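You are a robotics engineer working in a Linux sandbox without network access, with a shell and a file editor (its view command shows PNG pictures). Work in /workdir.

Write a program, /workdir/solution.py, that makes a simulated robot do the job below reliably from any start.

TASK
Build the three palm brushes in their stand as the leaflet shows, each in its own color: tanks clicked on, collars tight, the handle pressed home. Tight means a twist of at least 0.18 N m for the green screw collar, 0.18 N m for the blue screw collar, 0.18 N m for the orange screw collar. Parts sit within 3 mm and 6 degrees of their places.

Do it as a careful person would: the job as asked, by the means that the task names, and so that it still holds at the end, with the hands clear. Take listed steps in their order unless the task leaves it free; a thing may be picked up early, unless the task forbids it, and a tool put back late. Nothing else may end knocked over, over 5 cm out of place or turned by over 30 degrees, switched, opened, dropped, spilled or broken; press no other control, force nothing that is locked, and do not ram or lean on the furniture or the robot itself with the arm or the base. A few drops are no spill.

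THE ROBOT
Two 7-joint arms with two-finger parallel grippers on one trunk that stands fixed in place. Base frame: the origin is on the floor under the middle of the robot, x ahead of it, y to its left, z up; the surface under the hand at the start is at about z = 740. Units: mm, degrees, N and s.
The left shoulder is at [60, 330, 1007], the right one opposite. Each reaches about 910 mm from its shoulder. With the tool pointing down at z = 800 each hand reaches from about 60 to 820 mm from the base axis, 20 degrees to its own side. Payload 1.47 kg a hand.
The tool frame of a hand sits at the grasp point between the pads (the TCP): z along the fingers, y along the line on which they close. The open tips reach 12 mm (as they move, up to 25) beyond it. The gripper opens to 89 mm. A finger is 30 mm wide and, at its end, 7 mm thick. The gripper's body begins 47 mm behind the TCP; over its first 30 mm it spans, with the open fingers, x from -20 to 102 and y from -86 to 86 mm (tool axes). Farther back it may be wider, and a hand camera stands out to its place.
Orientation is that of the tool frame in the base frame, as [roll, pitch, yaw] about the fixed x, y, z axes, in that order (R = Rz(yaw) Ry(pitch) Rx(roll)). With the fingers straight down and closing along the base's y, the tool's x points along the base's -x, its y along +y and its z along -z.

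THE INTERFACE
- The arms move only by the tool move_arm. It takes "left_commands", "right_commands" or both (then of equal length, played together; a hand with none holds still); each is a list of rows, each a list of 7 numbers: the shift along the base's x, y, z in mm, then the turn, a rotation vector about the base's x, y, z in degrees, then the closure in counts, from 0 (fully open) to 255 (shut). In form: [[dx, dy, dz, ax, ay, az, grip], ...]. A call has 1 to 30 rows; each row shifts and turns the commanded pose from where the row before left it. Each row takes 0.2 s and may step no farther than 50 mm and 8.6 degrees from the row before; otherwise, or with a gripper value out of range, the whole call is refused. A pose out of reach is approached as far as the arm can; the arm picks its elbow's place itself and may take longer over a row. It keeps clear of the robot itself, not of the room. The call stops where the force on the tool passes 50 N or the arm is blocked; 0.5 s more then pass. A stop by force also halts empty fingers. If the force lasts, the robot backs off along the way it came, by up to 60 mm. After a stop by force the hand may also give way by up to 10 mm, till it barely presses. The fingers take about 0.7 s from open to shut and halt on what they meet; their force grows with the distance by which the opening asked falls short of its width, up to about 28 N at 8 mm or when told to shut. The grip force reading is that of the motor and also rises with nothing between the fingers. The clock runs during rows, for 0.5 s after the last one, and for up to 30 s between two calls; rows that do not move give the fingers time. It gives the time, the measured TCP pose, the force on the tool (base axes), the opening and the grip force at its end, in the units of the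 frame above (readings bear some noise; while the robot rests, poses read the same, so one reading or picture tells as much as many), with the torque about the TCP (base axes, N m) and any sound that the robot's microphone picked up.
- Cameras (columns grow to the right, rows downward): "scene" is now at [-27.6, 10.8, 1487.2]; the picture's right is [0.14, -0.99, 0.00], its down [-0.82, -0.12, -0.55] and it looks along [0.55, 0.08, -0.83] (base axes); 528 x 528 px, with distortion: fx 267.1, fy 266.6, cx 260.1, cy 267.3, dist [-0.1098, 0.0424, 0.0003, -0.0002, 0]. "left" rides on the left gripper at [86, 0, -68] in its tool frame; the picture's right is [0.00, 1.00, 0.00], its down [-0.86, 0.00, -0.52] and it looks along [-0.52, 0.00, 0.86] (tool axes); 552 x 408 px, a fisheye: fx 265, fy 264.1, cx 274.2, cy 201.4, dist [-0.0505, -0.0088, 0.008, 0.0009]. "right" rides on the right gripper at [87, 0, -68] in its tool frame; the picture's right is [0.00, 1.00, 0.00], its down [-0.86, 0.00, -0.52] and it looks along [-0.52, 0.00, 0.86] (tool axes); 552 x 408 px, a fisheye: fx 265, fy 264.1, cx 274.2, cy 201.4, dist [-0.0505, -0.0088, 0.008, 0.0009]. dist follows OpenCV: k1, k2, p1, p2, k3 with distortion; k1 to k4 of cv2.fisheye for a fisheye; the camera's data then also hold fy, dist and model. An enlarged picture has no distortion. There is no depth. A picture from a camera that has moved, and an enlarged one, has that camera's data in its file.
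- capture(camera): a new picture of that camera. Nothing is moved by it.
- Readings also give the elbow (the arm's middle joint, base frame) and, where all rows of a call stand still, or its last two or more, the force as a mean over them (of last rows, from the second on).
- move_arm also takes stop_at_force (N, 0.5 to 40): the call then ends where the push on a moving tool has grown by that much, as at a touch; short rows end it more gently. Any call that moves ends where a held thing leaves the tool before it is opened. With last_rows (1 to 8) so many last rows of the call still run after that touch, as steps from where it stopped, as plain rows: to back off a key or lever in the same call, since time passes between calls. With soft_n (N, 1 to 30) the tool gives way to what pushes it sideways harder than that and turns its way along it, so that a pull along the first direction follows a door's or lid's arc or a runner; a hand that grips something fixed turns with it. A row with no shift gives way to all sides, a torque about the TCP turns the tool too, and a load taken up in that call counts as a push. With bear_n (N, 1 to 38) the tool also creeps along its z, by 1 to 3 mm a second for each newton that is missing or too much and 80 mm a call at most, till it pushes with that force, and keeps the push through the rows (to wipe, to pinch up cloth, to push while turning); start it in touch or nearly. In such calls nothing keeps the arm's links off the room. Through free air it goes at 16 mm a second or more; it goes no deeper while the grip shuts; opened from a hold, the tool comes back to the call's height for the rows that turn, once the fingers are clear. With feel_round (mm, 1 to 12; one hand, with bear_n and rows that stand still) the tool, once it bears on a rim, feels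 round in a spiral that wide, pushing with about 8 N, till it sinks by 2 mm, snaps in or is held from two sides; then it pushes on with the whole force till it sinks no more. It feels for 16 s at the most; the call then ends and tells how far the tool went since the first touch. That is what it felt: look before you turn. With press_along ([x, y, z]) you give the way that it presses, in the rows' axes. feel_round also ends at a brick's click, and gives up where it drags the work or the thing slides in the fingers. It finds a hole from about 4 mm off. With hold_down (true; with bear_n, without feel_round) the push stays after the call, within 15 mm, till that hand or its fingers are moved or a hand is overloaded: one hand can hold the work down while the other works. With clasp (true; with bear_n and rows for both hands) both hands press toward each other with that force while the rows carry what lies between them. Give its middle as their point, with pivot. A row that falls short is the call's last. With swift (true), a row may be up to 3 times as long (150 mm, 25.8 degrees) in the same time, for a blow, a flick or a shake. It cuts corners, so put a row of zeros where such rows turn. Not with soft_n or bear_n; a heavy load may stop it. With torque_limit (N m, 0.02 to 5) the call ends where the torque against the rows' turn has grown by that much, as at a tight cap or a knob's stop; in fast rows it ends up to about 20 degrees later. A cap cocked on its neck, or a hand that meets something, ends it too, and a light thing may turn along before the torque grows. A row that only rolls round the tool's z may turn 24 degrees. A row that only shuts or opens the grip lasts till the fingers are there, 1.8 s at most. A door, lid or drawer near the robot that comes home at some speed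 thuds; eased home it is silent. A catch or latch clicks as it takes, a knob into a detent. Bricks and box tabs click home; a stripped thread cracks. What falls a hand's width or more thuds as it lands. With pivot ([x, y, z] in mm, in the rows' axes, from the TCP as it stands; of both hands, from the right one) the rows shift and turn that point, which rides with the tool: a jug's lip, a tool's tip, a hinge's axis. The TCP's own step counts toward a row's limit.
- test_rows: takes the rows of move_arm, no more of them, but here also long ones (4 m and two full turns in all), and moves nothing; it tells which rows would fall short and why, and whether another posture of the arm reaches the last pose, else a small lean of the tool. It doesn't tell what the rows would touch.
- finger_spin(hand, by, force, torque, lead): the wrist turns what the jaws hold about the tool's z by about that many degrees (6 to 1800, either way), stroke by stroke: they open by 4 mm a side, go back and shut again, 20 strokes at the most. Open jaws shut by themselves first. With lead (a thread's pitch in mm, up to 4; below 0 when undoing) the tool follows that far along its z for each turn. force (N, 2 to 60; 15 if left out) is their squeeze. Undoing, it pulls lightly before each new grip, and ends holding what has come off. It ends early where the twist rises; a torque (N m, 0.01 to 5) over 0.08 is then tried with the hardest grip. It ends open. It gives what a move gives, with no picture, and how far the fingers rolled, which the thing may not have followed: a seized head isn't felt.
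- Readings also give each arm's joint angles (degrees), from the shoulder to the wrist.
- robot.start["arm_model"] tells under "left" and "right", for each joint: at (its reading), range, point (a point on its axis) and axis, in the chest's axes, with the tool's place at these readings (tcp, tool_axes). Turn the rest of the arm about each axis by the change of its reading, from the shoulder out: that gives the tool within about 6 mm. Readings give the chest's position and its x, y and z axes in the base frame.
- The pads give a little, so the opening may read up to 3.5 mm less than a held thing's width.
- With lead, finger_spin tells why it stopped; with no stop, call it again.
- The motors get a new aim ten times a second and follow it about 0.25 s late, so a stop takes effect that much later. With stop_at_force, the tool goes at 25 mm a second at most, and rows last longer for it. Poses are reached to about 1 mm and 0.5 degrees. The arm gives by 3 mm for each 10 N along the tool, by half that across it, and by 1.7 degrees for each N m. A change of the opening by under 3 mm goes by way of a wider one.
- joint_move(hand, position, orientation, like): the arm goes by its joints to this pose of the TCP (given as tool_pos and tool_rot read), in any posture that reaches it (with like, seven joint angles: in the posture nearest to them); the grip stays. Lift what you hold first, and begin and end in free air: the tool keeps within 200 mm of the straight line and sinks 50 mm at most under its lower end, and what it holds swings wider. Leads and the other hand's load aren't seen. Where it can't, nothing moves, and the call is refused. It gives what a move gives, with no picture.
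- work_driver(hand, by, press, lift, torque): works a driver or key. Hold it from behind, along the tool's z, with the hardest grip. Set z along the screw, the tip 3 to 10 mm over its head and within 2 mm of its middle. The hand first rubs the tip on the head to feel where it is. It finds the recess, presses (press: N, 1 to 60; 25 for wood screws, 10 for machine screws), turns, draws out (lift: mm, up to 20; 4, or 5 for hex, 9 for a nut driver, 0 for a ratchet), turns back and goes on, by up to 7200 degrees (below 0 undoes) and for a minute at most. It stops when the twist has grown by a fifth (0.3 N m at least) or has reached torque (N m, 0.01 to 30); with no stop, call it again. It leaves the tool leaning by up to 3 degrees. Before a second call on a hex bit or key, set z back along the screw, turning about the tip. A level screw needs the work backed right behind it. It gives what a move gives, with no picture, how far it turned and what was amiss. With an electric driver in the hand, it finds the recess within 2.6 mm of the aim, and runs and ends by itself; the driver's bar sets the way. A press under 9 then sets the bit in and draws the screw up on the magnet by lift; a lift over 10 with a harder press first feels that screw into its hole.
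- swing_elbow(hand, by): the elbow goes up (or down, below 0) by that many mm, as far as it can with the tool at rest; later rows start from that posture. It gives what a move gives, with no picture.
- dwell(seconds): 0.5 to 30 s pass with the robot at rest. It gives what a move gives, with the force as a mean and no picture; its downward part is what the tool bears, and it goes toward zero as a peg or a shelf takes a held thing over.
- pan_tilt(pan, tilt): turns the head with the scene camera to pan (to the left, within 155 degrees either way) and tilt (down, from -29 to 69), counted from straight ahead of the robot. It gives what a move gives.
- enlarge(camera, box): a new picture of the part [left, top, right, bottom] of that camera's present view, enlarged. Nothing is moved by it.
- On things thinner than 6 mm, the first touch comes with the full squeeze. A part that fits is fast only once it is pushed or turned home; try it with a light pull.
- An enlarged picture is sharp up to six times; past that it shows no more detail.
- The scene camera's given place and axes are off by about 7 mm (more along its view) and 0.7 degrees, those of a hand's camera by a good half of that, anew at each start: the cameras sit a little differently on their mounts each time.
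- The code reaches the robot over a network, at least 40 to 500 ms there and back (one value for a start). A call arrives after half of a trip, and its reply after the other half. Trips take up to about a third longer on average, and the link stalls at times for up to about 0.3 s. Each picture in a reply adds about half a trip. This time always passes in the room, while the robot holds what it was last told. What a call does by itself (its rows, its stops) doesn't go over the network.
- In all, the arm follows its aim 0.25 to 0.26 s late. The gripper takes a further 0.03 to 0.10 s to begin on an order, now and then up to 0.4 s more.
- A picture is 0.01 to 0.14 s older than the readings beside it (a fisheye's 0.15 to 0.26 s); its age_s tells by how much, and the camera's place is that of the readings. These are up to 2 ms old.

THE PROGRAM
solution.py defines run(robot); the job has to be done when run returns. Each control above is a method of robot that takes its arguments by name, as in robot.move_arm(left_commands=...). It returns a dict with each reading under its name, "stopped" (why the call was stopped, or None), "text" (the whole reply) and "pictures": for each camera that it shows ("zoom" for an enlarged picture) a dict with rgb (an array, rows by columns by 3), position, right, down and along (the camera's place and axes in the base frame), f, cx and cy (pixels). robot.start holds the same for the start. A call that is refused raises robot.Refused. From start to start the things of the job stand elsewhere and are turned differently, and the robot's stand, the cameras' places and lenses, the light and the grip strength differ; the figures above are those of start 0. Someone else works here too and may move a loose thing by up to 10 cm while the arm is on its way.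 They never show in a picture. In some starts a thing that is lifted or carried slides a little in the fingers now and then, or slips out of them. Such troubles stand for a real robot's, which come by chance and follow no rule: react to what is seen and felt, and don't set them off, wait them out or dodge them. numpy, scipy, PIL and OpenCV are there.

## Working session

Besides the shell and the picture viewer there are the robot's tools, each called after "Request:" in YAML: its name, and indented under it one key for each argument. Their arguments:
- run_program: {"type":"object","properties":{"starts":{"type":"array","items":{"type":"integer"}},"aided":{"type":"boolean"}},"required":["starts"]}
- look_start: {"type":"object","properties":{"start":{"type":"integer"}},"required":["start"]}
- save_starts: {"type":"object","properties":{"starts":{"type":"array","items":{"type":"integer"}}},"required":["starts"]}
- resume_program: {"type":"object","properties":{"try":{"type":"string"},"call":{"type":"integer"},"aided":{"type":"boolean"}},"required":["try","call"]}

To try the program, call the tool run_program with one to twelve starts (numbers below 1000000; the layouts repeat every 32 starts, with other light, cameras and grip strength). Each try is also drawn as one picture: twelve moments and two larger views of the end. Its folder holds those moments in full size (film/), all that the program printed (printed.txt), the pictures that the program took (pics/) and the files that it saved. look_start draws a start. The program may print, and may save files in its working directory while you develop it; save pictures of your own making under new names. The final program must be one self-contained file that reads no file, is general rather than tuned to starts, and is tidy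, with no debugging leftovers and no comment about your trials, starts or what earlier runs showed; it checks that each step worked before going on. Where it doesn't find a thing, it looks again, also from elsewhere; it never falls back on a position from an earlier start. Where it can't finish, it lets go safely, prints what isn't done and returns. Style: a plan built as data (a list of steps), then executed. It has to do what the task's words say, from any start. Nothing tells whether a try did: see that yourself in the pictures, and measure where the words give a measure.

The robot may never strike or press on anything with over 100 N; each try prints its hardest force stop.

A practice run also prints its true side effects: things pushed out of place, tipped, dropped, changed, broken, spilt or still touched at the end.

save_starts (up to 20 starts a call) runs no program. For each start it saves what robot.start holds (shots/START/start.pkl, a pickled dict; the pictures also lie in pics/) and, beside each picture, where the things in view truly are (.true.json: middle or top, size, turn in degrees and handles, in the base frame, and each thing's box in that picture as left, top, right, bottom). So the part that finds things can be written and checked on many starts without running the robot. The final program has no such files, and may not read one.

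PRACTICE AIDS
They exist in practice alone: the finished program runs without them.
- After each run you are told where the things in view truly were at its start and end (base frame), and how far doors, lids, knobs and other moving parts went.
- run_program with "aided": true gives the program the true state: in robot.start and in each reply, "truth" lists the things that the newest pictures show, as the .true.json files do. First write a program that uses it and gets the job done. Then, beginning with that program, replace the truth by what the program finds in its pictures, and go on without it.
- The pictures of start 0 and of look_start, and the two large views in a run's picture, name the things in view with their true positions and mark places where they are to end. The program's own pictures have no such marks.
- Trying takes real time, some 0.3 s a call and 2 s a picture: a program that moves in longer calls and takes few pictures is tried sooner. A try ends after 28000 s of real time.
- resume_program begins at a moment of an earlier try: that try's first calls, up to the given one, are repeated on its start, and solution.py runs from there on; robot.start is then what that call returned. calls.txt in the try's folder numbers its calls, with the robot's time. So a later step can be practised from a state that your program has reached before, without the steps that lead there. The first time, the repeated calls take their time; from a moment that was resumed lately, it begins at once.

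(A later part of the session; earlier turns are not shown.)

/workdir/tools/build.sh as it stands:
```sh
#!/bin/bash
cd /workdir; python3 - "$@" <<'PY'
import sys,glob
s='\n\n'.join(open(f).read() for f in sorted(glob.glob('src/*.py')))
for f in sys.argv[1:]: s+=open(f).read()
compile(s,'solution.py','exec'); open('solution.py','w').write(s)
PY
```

```bash
cd /workdir && cat src/j_job.py
```

```text
# ------------------------------------------------------------------ the work

PITCH = 3.0
COLLAR_TRAVEL = 5.0
PRESS_FORCE = 18.0
TWIST_AIM = 0.45            # well above the 0.18 N m asked for
HOLD_Z, HOLD_LEAN, HOLD_DEPTH = PLATE_Z + 49, 78.0, 14.0
TURN_LEAN, TURN_SWING = 8.0, 16.0


class Job:
    """The steps of the plan."""

    def __init__(self, robot):
        self.link = Link(robot)
        self.arms = [Arm(self.link, side) for side in ("left", "right")]
        self.scout = Scout(self.link, self.arms)
        self.done = set()
        self.taken_at = None    # the tool's frame where the last part was picked up

    @property
    def bench(self):
        return self.scout.bench

    def bring(self, arm, tool, opening, *then):
        """Take an empty hand to the standoff of a tool frame, if there is a way."""
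        route = arm.route(standoff(tool), self.scout.obstacles(arm), opening, (tool, *then))
        if route:
            arm.set_opening(opening)
            arm.travel(route)
        return bool(route)

    def pick(self, part, grasps):
        """Take a loose part by the first of its grasps that can be reached. Gives the arm, or None."""
        fresh = False
        for _ in range(5):
            for grasp in itertools.islice(grasps(part), 12):
                arm, there = grasp.arm, standoff(grasp.tool)
                if fresh and norm(there.p - arm.aim.p) < 15 and norm(rotvec(there.R @ arm.aim.R.T)) < 20:
                    return self.grip(part, grasp)
                if grasp.blind and not fresh:
                    arm = next(self.scout.hovering(part.centre, 200), arm)
                    break
                self.scout.make_way(arm)
                if self.bring(arm, grasp.tool, grasp.opening, grasp.tool.shifted(UP * LIFT)):
                    if grasp.blind:
                        return self.grip(part, grasp)
                    break
            else:
                return None
            part, fresh = self.scout.examine(arm, part), True
        raise Trouble(f"the views of the {part} do not agree")

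    def set_aside(self, arm):
        """Put the held part on a free spot, turned as it is, or else back where it came from."""
        load = arm.load.at(arm.aim @ arm.load.frame)
        tools = [arm.aim.shifted(spot - [*load.centre[:2], load.bottom]) for spot in self.bench.free_spots(load.centre)]
        for tool in tools * load.shape.round + [self.taken_at]:
            route = arm.route(tool.shifted(UP * LIFT), self.scout.obstacles(arm), then=(tool, standoff(tool)))
            if route:
                arm.travel(route)
                arm.trim(tool.shifted(UP * LIFT))
                arm.shift(-UP * (LIFT + 3), step=3, stop_at_force=4)
                self.bench.loose.append(arm.load.at(arm.tool @ arm.load.frame))
                return arm.back_off()
        raise Trouble(f"there is no place for the {load}")

    def free_up(self, part):
        """Move a part that cannot be grasped properly, or else one of its neighbours."""
        bench = self.bench
        near = sorted(bench.loose, key=lambda other: norm(other.centre - part.centre))
        for other in [other for other in near if other.shape.round and norm(other.centre - part.centre) < 110]:
            planner = Planner(bench, self.arms, other)
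            arm = self.pick(other, lambda it: itertools.chain(planner.grasps(it, ("upright", "lying")),
                                                              planner.endwise(it)))
            if arm:
                return self.set_aside(arm)
        bench.loose = [other for other in bench.loose if not other.overlaps(part)]
        self.scout.mirages.append(part)
        raise Trouble(f"there is no way to grasp the {part}")

    def grip(self, part, grasp):
        arm = grasp.arm
        arm.set_opening(grasp.opening)
        arm.move(standoff(grasp.tool))
        arm.close_in(grasp.tool)
        self.taken_at = arm.tool
        arm.shut()
        if not -3.5 < arm.opening - grasp.width < 2.5:
            arm.open(grasp.opening)
            raise Trouble(f"the fingers missed the {part}")
        self.bench.loose.remove(part)
        held = part.at(self.taken_at.inverse() @ part.frame)
        arm.load = held.shifted(-held.centre * [0, 1, 0]).facing(vec(0, -1, 0))
        if arm.shift(UP * LIFT, step=10):
            raise Trouble(f"the {part} did not come along")
        arm.engaged = False
        return arm

    def measure_load(self, arm):
        tool = arm.tool
        part = arm.load.at(tool @ arm.load.frame)
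        if arm.opening < 6:
            raise Trouble(f"the {part} slipped out")
        found = in_fingers(arm.look(part.centre, part.shape.bound + 18), tool, part)
        if found.score < 0.3:
            raise Trouble(f"the {part} is not seen in the fingers")
        arm.load = found.at(tool.inverse() @ found.frame).facing(vec(0, -1, 0))

    def put(self, planner, arm):
        """Put the held part in its seat or, failing that, down in a better way. Gives how it was put."""
        held_up = 0
        for _ in range(8):
            placing = next(planner.placings(arm), None)
            if placing is None:
                raise Trouble(f"there is no place for the {arm.load}")
            if not attempt(f"carry the {arm.load}", arm.travel, placing.route):
                self.measure_load(arm)
                continue
            self.measure_load(arm)
            tool = placing.goal.frame @ arm.load.frame.inverse()
            if norm(tool.p - placing.tool.p) > 3 or norm(rotvec(tool.R @ placing.tool.R.T)) > 4:
                continue
            arm.move(Frame([*tool.p[:2], arm.aim.p[2]], tool.R))
            hover = arm.aim
            if self.insert(arm, tool, held_up > 0) if placing.purpose == "seat" else self.set_down(arm, tool):
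                arm.back_off(still=3)
                return placing
            arm.move(hover, step=10, still=3)
            self.measure_load(arm)
            held_up += 1
            if held_up > 2 * (placing.purpose == "seat"):
                break
        raise Trouble(f"the {arm.load} does not go down")

    def set_down(self, arm, tool):
        """Lower the load till it stands on the ground. Gives whether it got that far."""
        if not arm.move(tool.shifted(UP * 6), step=5, stop_at_force=4, still=1):
            arm.trim(tool.shifted(UP * 6), within=0.8)
            arm.shift(-UP * 7.5, step=2.5, stop_at_force=4, still=1)
        return arm.tool.p[2] - tool.p[2] < 5

    def insert(self, arm, tool, by_feel):
        """Lower the load into its seat, the hand going to this tool frame. Gives whether it went in."""
        fitting = arm.load.fitting

        def is_in():
            return self.link.snapped if fitting.snaps else arm.tool.p[2] - tool.p[2] < 2.2

        entry = fitting.mouth - fitting.seat - fitting.drop + 4
        self.link.snapped = None if fitting.snaps else self.link.snapped
        if arm.move(tool.shifted(UP * entry), step=5, stop_at_force=4, still=1):
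            return is_in()
        arm.trim(tool.shifted(UP * entry))
        stopped = arm.shift(-UP * (entry + fitting.push), step=2.5, stop_at_force=fitting.force, still=1)
        if fitting.snaps and not stopped and not is_in():
            stopped = arm.shift(-UP * 5, step=2.5, stop_at_force=fitting.force / 2, still=1)
        if stopped and by_feel and not is_in() and arm.opening > 6:
            arm.play([], still=3, bear_n=fitting.force, feel_round=3, press_along=[0, 0, -1])
        return is_in()

    def install(self, kind, brush):
        bench = self.bench
        for _ in range(5):
            seat = bench.seat(kind, brush)
            if not any(str(part) == str(seat) for part in bench.loose):
                self.scout.survey()
            alike = [part for part in bench.loose if str(part) == str(seat)]
            if not alike:
                raise Trouble(f"the {seat} was not found")
            planner = Planner(bench, self.arms, seat)
            part = min(alike, key=lambda part: norm(part.centre - seat.centre))
            arm = self.pick(part, planner.grasps)
            if arm is None:
                self.free_up(part)
                continue
            placing = self.put(planner, arm)
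            if placing.purpose != "seat":
                bench.loose.append(placing.goal)
                bench.stops.append(placing.goal.centre)
                continue
            part = self.scout.seated(arm, seat)
            if part is None:
                raise Trouble(f"the {seat} does not sit right")
            bench.built[kind, brush] = part
            return
        raise Trouble(f"the {seat} could not be set upright")

    def reach_over(self, part):
        """Bring the open fingers of the nearer hand down on both sides of a part in the stand."""
        band = part.fitting.bands[0]
        place = part.frame.p + UP * (max(band.low + 3, band.high - 18) + tip_reach(band.width))
        for arm in sorted(self.arms, key=lambda arm: norm(part.centre - arm.shoulder)):
            self.scout.make_way(arm)
            tools = [Frame(place, axes @ skewed(0)) for axes in end_frames("seat", part.shape, part)]
            for tool in sorted(tools, key=arm.effort):
                if (room_for(self.bench.blocks(), tool, band.width + 4, band.width + 10) > 0
                        and self.bring(arm, tool, band.width + 10)):
                    arm.close_in(tool)
                    return arm, tool
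        raise Trouble(f"the {part} is out of reach")

    def press(self, part):
        """Grip a part in the stand and push it down."""
        arm, _ = self.reach_over(part)
        arm.shut()
        arm.shift(-UP * 14, step=2, stop_at_force=PRESS_FORCE, still=1)
        arm.back_off(still=3)
        return arm

    def click(self, brush):
        """Press a tank or the handle home again that has not been heard to snap, or has popped off since."""
        top = [part for part in self.bench.stack(brush) if part.shape.radius > 20][-1]
        if not self.scout.seated(self.press(top), top):
            raise Trouble(f"the {top} does not go down")
        self.bench.clicked[brush] = True

    def screw(self, brush):
        """Run a collar down its thread, pressing it so that the brush stays still."""
        collar = self.bench.built["collar", brush]
        down = collar.shifted(UP * (collar.fitting.seat - COLLAR_TRAVEL - collar.bottom))
        width, travel = collar.fitting.bands[0].width, collar.bottom - down.bottom
        arm, grip = self.reach_over(collar)
        turned = 0
        while turned < travel / PITCH * 360 - 30:
            arm.roll(arm.roll_room(1))
            arm.trim(Frame(grip.p - UP * min(turned / 360 * PITCH, travel), arm.aim.R), within=0.6)
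            arm.shut()
            if abs(arm.opening - width) > 2.5:
                raise Trouble(f"the fingers missed the {collar}")
            stroke = arm.roll_room(-1)
            if arm.roll(-stroke, wait=3, bear_n=5):
                raise Trouble(f"the {collar} does not turn")
            turned += stroke
            arm.open(width + 10)
        arm.roll(arm.roll_room(1) / 2)
        arm.back_off(still=3)
        self.bench.built["collar", brush] = down
        if not self.scout.seated(arm, down):
            self.bench.built["collar", brush] = collar
            raise Trouble(f"the {collar} did not go down")

    def hold_tank(self, arm, tool):
        """Close on a tank, in the gap between the brush head and the collar."""
        width = FITTINGS["tank"].bands[0].width
        arm.close_in(tool)
        for _ in range(4):
            arm.trim(tool)
            arm.open(width + 9)
            arm.set_opening(width - 2)
            arm.play([], still=3)
            excess = arm.opening - width
            if excess < 0.8:
                arm.shut()
                return
            arm.open(width + 15)
            tool = tool.shifted(UP * (1.5 if excess > 4.5 else -1.5))
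        raise Trouble("the tank cannot be held")

    def tighten(self, brush):
        """One hand holds the tank from the side while the other one turns the collar tight."""
        bench, collar = self.bench, self.bench.built["collar", brush]
        turner, holder = sorted(self.arms, key=lambda arm: norm(collar.centre - arm.shoulder))
        width, ahead = collar.fitting.bands[0].width, bench.stand.yaw
        axis = (collar.centre + bench.built["head", brush].centre) / 2
        hold = Frame([*axis[:2], HOLD_Z], downward(ahead, HOLD_LEAN, ahead)) @ Frame([0, 0, -HOLD_DEPTH])
        grip = Frame([*axis[:2], collar.bottom + 3.5], downward(ahead, TURN_LEAN, ahead + 180))
        grip = grip @ Frame([0, 0, -tip_reach(width)])
        first, last = (grip.turned(UP * way * TURN_SWING, axis) for way in (1, -1))
        self.scout.park(turner)
        if not self.bring(holder, hold, 62):
            raise Trouble(f"the {brush} tank is out of reach")
        self.hold_tank(holder, hold)
        if not self.bring(turner, first, width + 11, last):
            raise Trouble(f"the {collar} is out of reach")
        twist = 0
        for _ in range(25):
            turner.close_in(first)
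            turner.shut()
            turned = 0
            while twist < TWIST_AIM and turned < 2 * TURN_SWING:
                step = 2 if twist > 0.1 else 4
                turner.play([turner.aim.turned(-UP * step, axis)], still=1)
                twist, turned = turner.twist, turned + step
            if twist >= TWIST_AIM:
                break
            turner.open(width + 11)
        turner.back_off()
        holder.back_off(still=2)
        seated = self.scout.seated(turner, collar)
        self.scout.park(turner, holder)
        if twist < TWIST_AIM or not seated:
            raise Trouble(f"the {collar} did not get tight")

    def clear_hands(self):
        """Put down what the hands hold and take them out of the way."""
        arms = sorted(self.arms, key=lambda arm: -arm.aim.p[2])
        for arm in arms:
            if arm.load and arm.play([], still=3) is None and arm.opening < 6:
                arm.open(20)
            if arm.load:
                self.set_aside(arm)
            elif arm.engaged:
                arm.back_off()
        self.scout.park(*arms)

    def check(self, *brushes):
        """Look at the stand and at what is built in it."""
        self.scout.follow_stand()
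        for brush in brushes:
            self.scout.inspect(brush)

    def recover(self, step):
        """After trouble, clear the hands and look at what may have changed."""
        self.clear_hands()
        if step.arguments:
            self.check(*[step.brush] * (step.action is not Job.install or bool(self.bench.missing())))

    def is_done(self, step):
        if step.action is Job.install:
            return bool(self.bench) and step.arguments in self.bench.built
        if step.action is Job.click:
            return bool(self.bench) and self.bench.clicked.get(step.brush)
        return step in self.done

    def do(self, step):
        self.link.snapped = None
        try:
            step.action(self, *step.arguments)
            self.done.add(step)
        finally:
            if self.link.snapped is not None:
                self.bench.clicked[step.brush] = self.link.snapped


# ------------------------------------------------------------------ the plan

ATTEMPTS = 6


class Step(namedtuple("Step", "words action arguments", defaults=[()])):
    def __str__(self):
        return self.words.format(*self.arguments)

    @property
    def brush(self):
        return next((argument for argument in self.arguments if argument in COLORS), None)

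    def needs(self, earlier):
        return None in (self.brush, earlier.brush) or self.brush == earlier.brush


PLAN = [
    Step("find the stand", lambda job: job.scout.find_stand()),
    Step("calibrate the left camera", lambda job: job.scout.calibrate("left")),
    Step("calibrate the right camera", lambda job: job.scout.calibrate("right")),
    Step("calibrate the head camera", lambda job: job.scout.calibrate_head()),
    Step("survey the parts", lambda job: job.scout.survey()),
    *(Step("put in the {} of the {} brush", Job.install, (kind, brush)) for kind in STACK[:3] for brush in COLORS),
    *(Step("click on the {} tank", Job.click, (brush,)) for brush in COLORS),
    *(Step("put in the {} of the {} brush", Job.install, (kind, brush)) for kind in STACK[3:] for brush in COLORS),
    *(Step("screw down the {} collar", Job.screw, (brush,)) for brush in COLORS),
    *(Step("tighten the {} collar", Job.tighten, (brush,)) for brush in COLORS),
    Step("check the brushes", lambda job: job.check(*COLORS)),
    Step("put in the {}", Job.install, ("handle", None)),
    Step("press the handle home", Job.click, (None,)),
    Step("check the handle", lambda job: job.check(None)),
]


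def run(robot):
    job, attempts = Job(robot), Counter()
    while True:
        left = [step for step in PLAN if not job.is_done(step)]
        step = next((step for i, step in enumerate(left)
                     if attempts[step] < ATTEMPTS and not any(map(step.needs, left[:i]))), None)
        if step is None:
            break
        attempts[step] += 1
        if not attempt(step, job.do, step) and not any(attempt("recover", job.recover, step) for _ in range(3)):
            break
    attempt("clear the hands", job.clear_hands)
    print("Not done: " + "; ".join(map(str, left)) if left else "All three brushes are built and the handle is home.")
```

```bash
cd /workdir && tools/build.sh dev/hook.py dev/trace.py && rm -f dev/resume.txt; cat dev/hook.py dev/trace.py; cat src/a_head.py src/b_geometry.py
```

```text
# ---- dev hook
import pickle as _pk, time as _tm, builtins as _bi, traceback as _tb
_T0=_tm.time(); _LINK=[]
def log(*a):
    with open('out.txt','a') as f, np.printoptions(precision=1,suppress=True,linewidth=200):
        l=_LINK[0] if _LINK else None
        _bi.print(f"#{getattr(l,'n',0)} {l.readings['clock'] if l else 0:.0f}s/{_tm.time()-_T0:.0f}",*[round(float(x),2) if isinstance(x,(float,np.floating)) else x for x in a],file=f)
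_call=Link.__call__
def _logged(self,control,**k):
    if not _LINK: _LINK.append(self)
    t=_tm.time(); r=_call(self,control,**k); self.n=getattr(self,'n',0)+1
    with open('calls.pkl','ab') as f: _pk.dump(dict(n=self.n,name=control,args=k,dt=_tm.time()-t,t=t-_T0,r={a:b for a,b in r.items() if a!='pictures'}),f)
    ex=[l for l in r['text'].split('\n') if l.startswith('heard') or 'out of reach' in l or 'fall short' in l]
    if r['stopped'] and 'as was asked' not in r['stopped']: ex.append(r['stopped'])
    if ex: log('   !',ex)
    return r
Link.__call__=_logged
def keep(view,tag,**extra):
    n=_LINK[0].n
    with open('views.pkl','ab') as f:
        _pk.dump(dict(n=n,tag=tag,png=cv2.imencode('.png',view.raw)[1],f=view.f,c=view.centre,p=view.camera.p,R=view.camera.R,gains=view.gains,hidden=cv2.imencode('.png',view.hidden)[1],truth=_LINK[0].readings.get('truth'),**extra),f)

# ---- dev trace
import os as _os
_TRUTH={}
def _plain(o):
    if isinstance(o,Frame): return ('F',o.p,o.R)
    if isinstance(o,Part): return ('P',o.kind,o.color,_plain(o.frame),float(o.score),o.shows_from)
    if isinstance(o,list): return [_plain(x) for x in o]
    if isinstance(o,dict): return {k:_plain(x) for k,x in o.items()}
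    return o
def _rich(o):
    if isinstance(o,tuple) and o and isinstance(o[0],str) and o[0]=='F': return Frame(*o[1:])
    if isinstance(o,tuple) and o and isinstance(o[0],str) and o[0]=='P': return Part(o[1],o[2],_rich(o[3]),*o[4:])
    if isinstance(o,list): return [_rich(x) for x in o]
    if isinstance(o,dict): return {k:_rich(x) for k,x in o.items()}
    return o
def _kc(t):
    n=t['name'].split(); k=n[-1]; return k,{'valve':'red','plunger':'white','handle':'wood'}.get(k,n[0])
def _d(p):
    if p is None: return 'None'
    s=f"{p} {p.score:.2f} [{p.centre[0]:.1f} {p.centre[1]:.1f} {p.centre[2]:.1f}] t{p.tilt:.1f}"
    T=[t for t in _TRUTH.get('last') or [] if _kc(t)==(p.kind,p.color)]
    if T:
        t=min(T,key=lambda t:norm(p.centre-t['centre'])); e=p.centre-t['centre']; s+=f" (err {e[0]:.1f} {e[1]:.1f} {e[2]:.1f} t{t['tilt']})"
    return s
_c2=Link.__call__
def _c3(self,control,**k):
    r=_c2(self,control,**k)
    if 'truth' in r: _TRUTH['last']=r['truth']
    return r
Link.__call__=_c3
def print(*a): log('PRINT',*a); _bi.print(*a)
_LAST=[]
_look=Eye.look
def _l(self,*a): v=_look(self,*a); v.n=_LINK[0].n; _LAST.append(v); return v
Eye.look=_l
def _flush(tag,**extra):
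    for v in _LAST:
        with open('views.pkl','ab') as f:
            _pk.dump(dict(n=v.n,tag=tag,png=cv2.imencode('.png',v.raw)[1],f=v.f,c=v.centre,p=v.camera.p,R=v.camera.R,gains=v.gains,hidden=cv2.imencode('.png',v.hidden)[1],truth=_TRUTH.get('last'),bench=_JOB[0].bench and _plain(vars(_JOB[0].bench)),**_plain(extra)),f)
    _LAST.clear()
def _wrap(owner,name,after):
    f=getattr(owner,name) if owner else globals()[name]
    def w(*a,**k):
        t=_tm.process_time()
        try: r=f(*a,**k)
        except Trouble as e: after(None,*a); raise
        after(r,*a); return r
    setattr(owner,name,w) if owner else globals().__setitem__(name,w)
_wrap(Scout,'examine',lambda r,s,arm,p,*_:(log(' examine',arm.side,_d(r),'moved',r and norm(r.centre-p.centre),r and angle(r.frame.axis,p.frame.axis)),_flush('examine',part=p,found=r)))
_wrap(Scout,'seated',lambda r,s,v,p,*_:(log(' seated',bool(r),_d(_TRUTH['track']),'off',_TRUTH['track'].centre-p.centre,'free',_TRUTH['fit'].centre[2]-p.centre[2],_TRUTH['fit'].tilt),_flush('seated',part=p,found=_TRUTH['track'])))
_wrap(Scout,'find_askew',lambda r,s,seat:(log(' askew',r,r and _d(s.bench.loose[-1])),_flush('askew',part=seat)))
_wrap(None,'fit',lambda r,*a:_TRUTH.update(fit=r))
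_wrap(None,'track',lambda r,*a:_TRUTH.update(track=r))
_wrap(None,'in_fingers',lambda r,v,tool,p:(log(' held',_d(r),'slid',(r.centre-p.centre)@tool.R,swing(p.frame.axis,r.frame.axis)@tool.R),_flush('held',part=p,found=r,tool=tool)))
_wrap(Scout,'calibrate',lambda r,s,side:(log(' cal',s.bench.stand.p,s.bench.stand.yaw),_flush('cal')))
_wrap(Scout,'find_stand',lambda r,s:_flush('stand'))
_wrap(Scout,'calibrate_head',lambda r,s:_flush('calhead'))
_wrap(Scout,'add_missing',lambda r,s,*a:(r and log(' found',len(r),'missing',s.bench.missing()),_flush('survey')))
_wrap(Scout,'survey',lambda r,s,*a:log(' survey','; '.join(_d(p) for p in s.bench.loose if p.tilt>5 or p.score<.7)))
_wrap(Job,'grip',lambda r,s,p,g:log(' grip',g.arm.side,f"lean {angle(g.tool.axis,-UP):.0f} skew {angle(g.tool.axis,-p.frame.axis):.0f} cost {g.cost:.0f} w {g.arm.opening} f {g.arm.reading('gripper_force')}"))
_wrap(Job,'insert',lambda r,s,arm,tool,fe:log(' insert',fe and 'feel' or '',r,arm.tool.p-tool.p,'F',arm.force,f"lean {angle(tool.axis,-UP):.0f}"))
_wrap(Job,'set_down',lambda r,s,arm,tool:log(' set_down',r,arm.tool.p-tool.p,'F',arm.force,f"lean {angle(tool.axis,-UP):.0f}"))
_wrap(Job,'set_aside',lambda r,s,arm:log(' set_aside',arm.tool.p))
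_wrap(Scout,'follow_stand',lambda r,s:(log(' stand',_TRUTH['track'].score,_TRUTH['track'].frame.p,_TRUTH['track'].frame.yaw,'using',s.bench.stand.p,'home',s.bench.stand.home.p),_flush('follow',found=_TRUTH['track'])))
_wrap(Job,'hold_tank',lambda r,s,arm,tool:log(' hold',arm.side,arm.opening,arm.joints,arm.force))
_wrap(Arm,'roll',lambda r,a,by,*_:by<0 and log(' roll',by,a.tool.p,a.force,a.twist,a.joints,[(t['centre'][2],t['yaw'],t['tilt']) for t in _TRUTH.get('last') or [] if norm(a.tool.p-t['centre'])<50 and _kc(t)[0] in('collar','tank')]))
_JOB=[]
def _save(job,name):
    st=dict(bench=job.bench and vars(job.bench),mirages=job.scout.mirages,name=name,done=[str(s) for s in job.done],eyes=[[e.correction,e.offset,e.gains] for e in [a.eye for a in job.arms]+[job.scout.head]],arms=[[a.aim,a.closure,a.load,a.mount] for a in job.arms])

    with open('states.pkl','ab') as f: _pk.dump((getattr(job.link,'n',0),_plain(st)),f)
_init=Job.__init__
def _i(self,robot):
    st=None
    if robot.start['clock']>0:
        run,n=open('/workdir/dev/resume.txt').read().split(); first=_pk.load(open(f'/workdir/runs/{run}/first.pkl','rb')); robot.start['pictures']=first['pictures']
        with open(f'/workdir/runs/{run}/states.pkl','rb') as h:
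            while not st or st[0]!=int(n): st=_pk.load(h)
        st=_rich(st[1])
    _pk.dump(dict(robot.start),open('first.pkl','wb'))
    _init(self,robot); _JOB.append(self); _LINK.append(self.link)
    if st:
        self.link.n=int(n); self.scout.bench=Bench(None,None,None); vars(self.bench).update(st['bench']); self.bench.clicked={b:True for k,b in st['bench']['built'] if k=='tank'}; self.bench.stand=Stand(self.bench.stand); self.scout.mirages=st['mirages']; self.done={s for s in PLAN if str(s) in st['done']}
        for e,x in zip([a.eye for a in self.arms]+[self.scout.head],st['eyes']): e.correction,e.offset,e.gains=x
        for a,x in zip(self.arms,st['arms']): a.aim,a.closure,a.load,a.mount=x
Job.__init__=_i
_do=Job.do
def _d2(self,step):
    log('STEP',str(step),f'cpu {_tm.process_time():.0f}'); _save(self,str(step)); return _do(self,step)
Job.do=_d2
"""Build three palm brushes in their stand and press the carrying handle home.

The head camera surveys the table. Each hand calibrates its own camera on the stand's
color dots and then measures every part, on the table, in its fingers and in its place,
by fitting the part's outline to the picture. Parts that lean, lie or stand on their
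head are first set upright. Units: mm, degrees, N, N m.
"""
import itertools
import re
from collections import Counter, namedtuple
from functools import cached_property, lru_cache

import cv2
import numpy as np
from numpy.linalg import norm
from scipy.optimize import least_squares
from scipy.spatial.distance import cdist
from scipy.spatial.transform import Rotation

COLORS = ("green", "blue", "orange")

# Heights in the base frame.
TABLE_Z = 740.0
BOARD_Z = TABLE_Z + 12
PLATE_Z = BOARD_Z + 10

# The kit, in the stand's frame: origin under the middle seat, x away from the robot.
SEAT_PITCH = 86.0
DOT_AREA = 630.0
Surface = namedtuple("Surface", "centre half top")
PLATE = Surface((12, 0), (54, 130), PLATE_Z)
BOARD = Surface((-38, 0), (155, 385), BOARD_Z)
TABLE = Surface((160, 300), (400, 715), TABLE_Z)
LEAFLET_SIZE, LEAFLET_LEAN = (420.0, 297.0), 27.0
SOCKET_X, SOCKET_TOP = 53.0, PLATE_Z + 14
HANDLE_HOME, HANDLE_LEGS = (-38.0, -350.0, BOARD_Z), (-42.0, 42.0)
# The stand's rings and sockets, and the board's holders: x, y, radius and top.
RINGS = ([(0, y * SEAT_PITCH, 31, PLATE_Z + 10) for y in (-1, 0, 1)]
         + [(SOCKET_X, y, 9, SOCKET_TOP) for y in HANDLE_LEGS])
HOLDERS = ([(-138, y, 10, BOARD_Z + (13 if y > 0 else 24)) for y in range(-120, 121, 48)]
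           + [(HANDLE_HOME[0] + x, HANDLE_HOME[1], 8, BOARD_Z + 16) for x in HANDLE_LEGS])


class Trouble(Exception):
    """Something did not work out; the step may be tried again."""


def attempt(words, action, *arguments):
    """Do something; if there is trouble, say so and give False."""
    try:
        action(*arguments)
    except Trouble as trouble:
        print(f"{words}: {trouble}")
        return False
    return True
# ------------------------------------------------------------------ geometry

UP = np.array([0.0, 0.0, 1.0])


def vec(*values):
    return np.array(values, float)


def unit(v):
    return v / np.maximum(norm(v, axis=-1, keepdims=True), 1e-9)


def spin(rotvec):
    """Rotation matrix of a rotation vector in degrees."""
    return cv2.Rodrigues(np.radians(np.asarray(rotvec, float)))[0]


def rotvec(matrix):
    return Rotation.from_matrix(matrix).as_rotvec(degrees=True)


def angle(a, b):
    return float(np.degrees(np.arccos(np.clip(unit(a) @ unit(b), -1, 1))))


def swing(a, b):
    """The shortest rotation vector that takes direction a to direction b."""
    axis = np.cross(a, b)
    if norm(axis) < 1e-6:
        axis = np.cross(a, vec(0.6, 0.8, 0))
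    return unit(axis) * angle(a, b)


def heading(v):
    return float(np.degrees(np.arctan2(v[1], v[0])))


def level(degrees):
    """The level unit vector with this heading."""
    return vec(np.cos(np.radians(degrees)), np.sin(np.radians(degrees)), 0)


def wrap(degrees):
    return (degrees + 180) % 360 - 180


def downward(yaw, lean=0.0, toward=0.0):
    """Tool axes: fingers down, camera at heading yaw, then the fingers leaned toward a heading."""
    return spin(level(toward - 90) * lean) @ spin(UP * yaw) @ np.diag([1.0, -1.0, -1.0])


def lean_and_yaw(axes):
    """Split tool axes into a level rotation vector and the yaw that precedes it."""
    lean = swing(-UP, axes[:, 2])
    return lean, heading(spin(-lean) @ axes[:, 0])


class Frame:
    """An origin p and axes R (as columns)."""

    def __init__(self, p, R=None):
        self.p = np.array(p, float)
        self.R = np.eye(3) if R is None else np.array(R, float)

    @classmethod
    def along(cls, p, axis):
        return cls(p, spin(swing(UP, axis)))

    @property
    def axis(self):
        return self.R[:, 2]

    @property
    def yaw(self):
        return heading(self.R[:, 0])

    def out(self, points):
        return np.asarray(points, float) @ self.R.T + self.p

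    def into(self, points):
        return (np.asarray(points, float) - self.p) @ self.R

    def shifted(self, by):
        return Frame(self.p + by, self.R)

    def turned(self, by, about):
        turn = spin(by)
        return Frame(about + turn @ (self.p - about), turn @ self.R)

    def inverse(self):
        return Frame(-self.p @ self.R, self.R.T)

    def __matmul__(self, other):
        return Frame(self.out(other.p), self.R @ other.R)


BASE = Frame(np.zeros(3))
```

```bash
cd /workdir && cat src/f_arm.py
```

```text
# ------------------------------------------------------------------ arms

SHUT = 255
MAX_ROWS = 30
OUT_OF_REACH = "out of reach"
STANDOFF = 65.0
CRUISE_Z = BOARD_Z + 62     # hand and load travel above any loose part, seen or not


class Link:
    """The connection to the robot; keeps the newest readings."""

    def __init__(self, robot):
        self.robot = robot
        self.readings = robot.start
        self.snapped = None     # True after the sound of a snap fit going home, False after one coming apart

    def __call__(self, control, **arguments):
        try:
            reply = getattr(self.robot, control)(**arguments)
        except self.robot.Refused as refusal:
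            raise Trouble(f"{control} was refused: {refusal}") from refusal
        if "left_tool_pos" in reply:
            self.readings = reply
        for line in reply["text"].splitlines():
            for sound in re.findall("snap|pop", line) * line.startswith("heard"):
                self.snapped = sound == "snap"
        return reply


class Chain:
    """Kinematics of one arm."""

    def __init__(self, model, chest):
        self.zero = vec(*model["at"])
        self.low, self.high = (np.array(model["range"]) + [8, -8]).T
        self.low[3], self.high[3] = 36, 166     # neither stretched nor folded
        self.points = chest.out(model["point"])
        self.axes = unit(np.array(model["axis"]) @ chest.R.T)
        self.tool = chest @ Frame(model["tcp"], np.array(model["tool_axes"]).T)

    def forward(self, joints):
        """The tool's frame, and a point on and the axis of each joint."""
        R, p = np.eye(3), np.zeros(3)
        points, axes = [], []
        for point, axis, turn in zip(self.points, self.axes, joints - self.zero):
            points.append(p + R @ point)
            axes.append(R @ axis)
            R = R @ spin(axis * turn)
            p = points[-1] - R @ point
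        return Frame(p, R) @ self.tool, np.array(points), np.array(axes)

    def solve(self, joints, goal, rounds=8, elbow=None):
        """The nearest joint angles for a tool frame, or None. elbow fixes the third joint."""
        joints = joints.copy()
        if elbow is not None:
            joints[2] = elbow
        for _ in range(rounds):
            tool, points, axes = self.forward(joints)
            miss = np.r_[(goal.p - tool.p) / 300, cv2.Rodrigues(goal.R @ tool.R.T)[0].ravel()]
            if norm(miss) < 3e-3:
                return joints
            jacobian = np.vstack([np.cross(axes, tool.p - points).T / 300, axes.T])
            if elbow is not None:
                jacobian[:, 2] = 0
            step = jacobian.T @ np.linalg.solve(jacobian @ jacobian.T + 1e-4 * np.eye(6), miss)
            joints += np.degrees(step) * min(1, 0.4 / np.abs(step).max())
        return None

    def allowed(self, joints):
        return bool(np.all((joints > self.low) & (joints < self.high)) and 42 < joints[3] < 160)

    @staticmethod
    def natural(joints):
        """Whether neither the shoulder, the elbow nor the wrist is turned far round."""
        return bool(np.all(np.abs(joints[:5:2]) < [100, 55, 100]))

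    def follow(self, joints, path):
        """The postures along a path of tool frames, or None if the arm cannot follow it."""
        low, high = np.minimum(self.low, joints - 2), np.maximum(self.high, joints + 2)
        postures = []
        for goal in path:
            before, joints = joints, self.solve(joints, goal)
            if joints is None or np.any((joints < low) | (joints > high)):
                return None
            if np.abs(joints - before).max() > 40:
                return None
            postures.append(joints)
        return postures

    def postures(self, goal):
        """Postures with the elbow up for a tool frame."""
        bearing = heading(goal.p - 270 * goal.axis - self.points[0]) * self.axes[0][2]
        if norm(goal.p - 270 * goal.axis - self.points[0]) > 730:
            return
        for elbow, wrist in itertools.product((5, -25, 35), ((0, 60), (0, -50))):
            joints = vec(bearing - elbow, 25, elbow, 110, *wrist, 0)
            tool, _, axes = self.forward(joints)
            turn = goal.R @ (spin(swing(tool.axis, goal.axis)) @ tool.R).T
            joints[6] = rotvec(turn) @ goal.axis * np.sign(axes[6] @ tool.axis)
            joints = self.solve(joints, goal, rounds=25, elbow=elbow)
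            if joints is not None and self.allowed(wrap(joints)):
                yield wrap(joints)

    def limb_balls(self, joints):
        """Balls around the forearm and the wrist."""
        tool, points, _ = self.forward(joints)
        forearm = np.linspace(points[3], points[4], 7)
        wrist = (points[4] + tool.out([0, 0, -225])) / 2
        return np.c_[np.vstack([forearm, wrist]), np.full(8, 54.0)]


def sweep(start, goal, step, turn, long_way=False):
    """Tool frames from start (left out) to goal, at most step mm and turn degrees apart."""
    (lean0, yaw0), (lean1, yaw1) = lean_and_yaw(start.R), lean_and_yaw(goal.R)
    twist = wrap(yaw1 - yaw0)
    if long_way:
        twist -= np.copysign(360, twist)
    total = np.hypot(twist, norm(lean1 - lean0)) + 0.3 * min(abs(twist), norm(lean1 - lean0))
    count = int(np.ceil(max(norm(goal.p - start.p) / step, total / turn, 1)))
    return [Frame(start.p + s * (goal.p - start.p),
                  spin(lean0 + s * (lean1 - lean0)) @ downward(yaw0 + s * twist))
            for s in np.linspace(0, 1, count + 1)[1:]]


def rows_through(*corners, long_way=False):
    """Tool frames for a brisk move through these corners, with a pause in each."""
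    path = []
    for a, b in zip(corners, corners[1:]):
        turns = norm(rotvec(b.R @ a.R.T)) > 0.01
        if turns or norm(b.p - a.p) > 0.01:
            path += sweep(a, b, 50, 18, long_way and turns) + [b]
    return path[:-1] or [corners[-1]]


# Rows to a first place, a move by the joints from there if needed, and rows to the goal.
Route = namedtuple("Route", "first posture last")


def standoff(tool):
    return tool.shifted(-STANDOFF * tool.axis)


def lifted(frame, height):
    return frame.shifted(UP * max(height - frame.p[2], 0))


class Router:
    """Searches for a way from where an arm is to a goal."""

    def __init__(self, arm, goal, blocks, opening, then):
        self.arm, self.chain, self.blocks, self.then = arm, arm.chain, blocks, then
        self.start, self.goal, self.balls = arm.aim, goal, arm.balls(opening)
        self.gaps = np.array([clearance(blocks, end, self.balls) for end in (self.start, goal)])
        self.long_way = abs(arm.winding(goal) - arm.winding(self.start)
                            + wrap(arm.bearing(goal.p) - arm.bearing(self.start.p))) > 180

    def clear(self, *corners, long_way=False):
        """Whether these legs keep their distance; near the ends they may come as close as those are."""
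        for a, b in zip(corners, corners[1:]):
            for frame in sweep(a, b, 20, 12, long_way):
                away = norm(frame.p[:2] - [self.start.p[:2], self.goal.p[:2]], axis=1)
                need = min(16, *self.gaps - 1.5 + 0.1 * away)
                lowest = np.min(frame.out(self.balls[:, :3])[:, 2] - self.balls[:, 3])
                if away.min() > 40 and lowest < CRUISE_Z or clearance(self.blocks, frame, self.balls, need + 1) < need:
                    return False
        return True

    def posture_after(self, joints, path):
        postures = self.chain.follow(joints, path)
        if postures and clearance(self.blocks, BASE, np.vstack([*map(self.chain.limb_balls, postures)]), 1) > 0:
            return postures[-1]
        return None

    def ways_out(self, end, height, upright):
        """Clear pairs of corners that lead from an end into free air."""
        axes = downward(lean_and_yaw(end.R)[1]) if upright else end.R
        homeward = (self.arm.shoulder + vec(400, 0, 0) - end.p) * [1, 1, 0]
        for first in (lifted(end, height), end.shifted(UP * 20), end.shifted(-50 * end.axis)):
            for share in (0, 0.3, 0.7) * self.clear(end, first):
                second = Frame(lifted(end, height).p + share * homeward, axes)
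                if self.clear(first, second):
                    yield first, second

    def routes(self, by_joints):
        """Routes, the simplest first, each with the posture in which it ends."""
        start, goal, top = self.start, self.goal, max(self.start.p[2], self.goal.p[2])
        if self.gaps[1] < 1:
            return
        for height in (0, top, top + 25, top + 60, top + 110, top + 170):
            a, b = lifted(start, height), lifted(goal, height)
            if self.clear(a, b, long_way=self.long_way) and self.clear(start, a) and self.clear(b, goal):
                path = rows_through(start, a, b, goal, long_way=self.long_way)
                posture = self.posture_after(self.arm.joints, path + self.then)
                if posture is not None:
                    yield Route([], None, path), posture
                    break
        for upright, height in itertools.product((True, False), TABLE_Z + vec(190, 260, 340)):
            for corners in self.ways_out(start, height, upright):
                first = rows_through(start, *corners)
                joints = self.posture_after(self.arm.joints, first)
                if joints is not None:
                    for b, d in itertools.islice(self.ways_out(goal, height, upright), 5):
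                        yield from self.crossings(first, joints, [d] + rows_through(d, b, goal), by_joints)
                    break

    def crossings(self, first, joints, last, by_joints):
        """Routes that join two paths through free air."""
        for long_way in (self.long_way, not self.long_way):
            path = rows_through(first[-1], last[0], long_way=long_way) + last
            posture = self.posture_after(joints, path + self.then)
            if posture is not None and self.clear(first[-1], last[0], long_way=long_way):
                yield Route([], None, first + path), posture
        for posture in self.chain.postures(last[0]) if by_joints else ():
            if self.posture_after(posture, last + self.then) is not None and all(
                    clearance(self.blocks, self.chain.forward(between)[0], self.balls) > 25
                    and clearance(self.blocks, BASE, self.chain.limb_balls(between)) > 10
                    for between in np.linspace(joints, posture, 16)):
                yield Route(first, posture, last), posture


class Arm:
    """One arm with its hand: readings, moves by rows, and routes around obstacles."""

    def __init__(self, link, side):
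        self.link, self.side = link, side
        start = link.robot.start
        chest = Frame(start["chest position"], np.array(start["chest axes"]).T)
        self.chain = Chain(start["arm_model"][side], chest)
        self.shoulder = self.chain.points[0]
        self.outward = np.sign(self.shoulder[1])
        self.rest = Frame([300, 520 * self.outward, TABLE_Z + 290], downward(10 * self.outward))
        self.eye = Eye(link, side, start["pictures"][side])
        self.mount = self.tool.inverse() @ Eye.given(self.eye.lens)
        self.aim = self.tool
        self.closure = 0
        self.load = None        # the part in the fingers, in the tool's frame
        self.engaged = False    # whether the fingers are down among things
        self.stiff = False      # whether a move by the joints has just been refused
        self.barred = []        # tool frames that the arm has fallen short of

    def reading(self, name):
        return self.link.readings[f"{self.side}_{name}"]

    @property
    def tool(self):
        turn = Rotation.from_euler("xyz", self.reading("tool_rot"), degrees=True)
        return Frame(self.reading("tool_pos"), turn.as_matrix())

    @property
    def joints(self):
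        return vec(*self.reading("joint angles"))

    @property
    def opening(self):
        return self.reading("gripper_width")

    @property
    def force(self):
        return vec(*self.reading("contact_force"))

    @property
    def twist(self):
        return self.reading("ft_torque")[2]

    def bearing(self, point):
        return heading(point - self.shoulder)

    def winding(self, tool):
        """About how far the wrist is rolled from its middle in this tool frame."""
        return wrap(lean_and_yaw(tool.R)[1] - self.bearing(tool.p - 270 * tool.axis))

    def effort(self, tool):
        """How little a tool frame suits the arm, coming from where it is."""
        winding, reach = self.winding(tool), norm(tool.p - 250 * tool.axis - self.shoulder)
        return (0.3 * angle(tool.axis, -UP) + 0.03 * abs(winding - self.winding(self.aim)) + 0.03 * abs(winding)
                + 0.02 * norm(tool.p - self.shoulder) + 0.15 * max(280 - reach, 0, reach - 660))

    def reaches(self, first, *then, at_ease=False):
        if any(norm(first.p - frame.p) < 40 and norm(rotvec(first.R @ frame.R.T)) < 25 for frame in self.barred):
            return False
        return any(self.chain.follow(joints, then) is not None for joints in self.chain.postures(first)
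                   if Chain.natural(joints) or not at_ease)

    def look(self, point, radius):
        """A view from the hand's camera, with the hand itself left out."""
        tool, y, tip = self.tool, self.opening / 2 - 0.7, tip_reach(self.opening)
        view = self.eye.look(tool @ self.mount, point, radius)
        view.hide(tool.out(lattice([-24, 24], [-54, 54], [-45, -60])[:, :3]))
        finger = np.vstack([lattice([-14, 14], [y, y + 13], [tip]), lattice([-14, 14], [y, y + 26], [-45])])
        for side in (1, -1):
            view.hide(tool.out(finger[:, :3] * [1, side, 1]))
        return view

    def commands(self, path):
        rows = [np.r_[b.p - a.p, rotvec(b.R @ a.R.T)] for a, b in zip([self.aim, *path], path)]
        return {f"{self.side}_commands": [row.round(4).tolist() + [self.closure] for row in rows]}

    def can_follow(self, path):
        """Whether the robot itself expects the tool to get through these frames."""
        text = self.link("test_rows", **self.commands(path[::-1 - len(path) // MAX_ROWS][::-1]))["text"]
        shortfalls = re.findall(r"short by ([\d.]+) mm and ([\d.]+) degrees", text)
        return all(float(by) < 2.5 for shortfall in shortfalls for by in shortfall)

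    def play(self, path, still=0, **options):
        """Send the tool through these frames, one a row. Gives why it stopped, if it did."""
        path = list(path)
        path += [path[-1] if path else self.aim] * still
        for first in range(0, len(path), MAX_ROWS):
            frames = path[first:first + MAX_ROWS]
            reply = self.link("move_arm", **self.commands(frames), **options)
            stopped = OUT_OF_REACH if OUT_OF_REACH in reply["text"] else reply["stopped"]
            self.aim = self.tool if stopped or "bear_n" in options else frames[-1]
            if stopped:
                return stopped
        return None

    def move(self, goal, step=20.0, turn=8.0, **options):
        return self.play(sweep(self.aim, goal, step, turn), **options)

    def shift(self, by, **options):
        return self.move(self.aim.shifted(by), **options)

    def roll_room(self, way):
        """How far the wrist can roll: seen from above, to the left (way 1) or to the right (way -1)."""
        sense = way * np.sign(self.chain.forward(self.joints)[2][6, 2])
        return min(self.chain.high[6], -self.chain.low[6]) - 10 - sense * self.joints[6]

    def roll(self, by, wait=0, **options):
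        """Turn the upright hand about its own axis, after so many rows at rest."""
        turns = np.linspace(0, by, int(abs(by) / 22) + 2)[1:]
        return self.play([self.aim] * wait + [Frame(self.aim.p, self.aim.R @ spin(-UP * turn)) for turn in turns],
                         **options)

    def trim(self, goal, within=0.4, rounds=4):
        """Work off the small error that a move leaves; with a load, the error at its foot."""
        point = self.load.frame.p if self.load else np.zeros(3)
        for _ in range(rounds):
            miss = goal.out(point) - self.tool.out(point)
            if norm(miss[:2]) < within and abs(miss[2]) < 2 * within:
                return
            self.shift(miss * min(0.8, 3 / norm(miss)), still=1)

    def set_opening(self, opening):
        """Ask for this opening with the next rows."""
        self.closure = int(np.clip(round(252 - 2.83 * opening), 0, SHUT))

    def open(self, opening):
        self.set_opening(opening)
        self.play([], still=1)
        self.load = None

    def shut(self):
        self.closure = SHUT
        self.play([], still=1)

    def close_in(self, tool):
        """Go the last stretch to a tool frame, stopping at a touch."""
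        self.engaged = True
        if self.move(tool, step=5, stop_at_force=5, still=1):
            raise Trouble(f"the {self.side} hand met something")
        self.trim(tool, within=0.7)

    def back_off(self, still=0):
        """Let go and draw the fingers back."""
        if self.closure == SHUT:
            self.open(self.opening + 10)
        self.move(standoff(self.aim), still=still)
        self.engaged = False

    def balls(self, opening=None):
        balls = hand_balls(max(self.opening, opening or 0))
        return balls if self.load is None else np.vstack([balls, self.load.balls()])

    def blocks(self):
        """The arm as an obstacle to the other one."""
        return [Cluster(self.tool, self.balls()), Cluster(BASE, self.chain.limb_balls(self.joints))]

    def route(self, goal, blocks, opening=None, then=(), by_joints=True):
        """A clear way to goal from which the arm can also go through the frames in then, or None."""
        router, awkward = Router(self, goal, blocks, opening, list(then)), None
        for route, posture in router.routes(by_joints and not self.stiff):
            if route.posture is None and not self.can_follow([*route.last, *then]):
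                if self.can_follow(route.last[:len(route.last) // 2 + 1]):
                    self.barred.append(goal)
                    return None
            elif Chain.natural(posture) or self.load:
                return route
            else:
                awkward = awkward or route
        return awkward

    def travel(self, route, still=3):
        stopped = self.play(route.first, swift=True)
        if route.posture is not None and not stopped:
            turn = Rotation.from_matrix(route.last[0].R).as_euler("xyz", degrees=True)
            self.stiff = True
            stopped = self.link("joint_move", hand=self.side, position=route.last[0].p.tolist(),
                                orientation=turn.tolist(), like=route.posture.tolist())["stopped"]
            self.aim = self.tool
        stopped = stopped or self.play(route.last, still=still, swift=True)
        self.stiff = False
        if stopped == OUT_OF_REACH:
            self.barred.append(route.last[-1])
        if stopped:
            raise Trouble(f"the {self.side} hand did not arrive: {stopped}")
```

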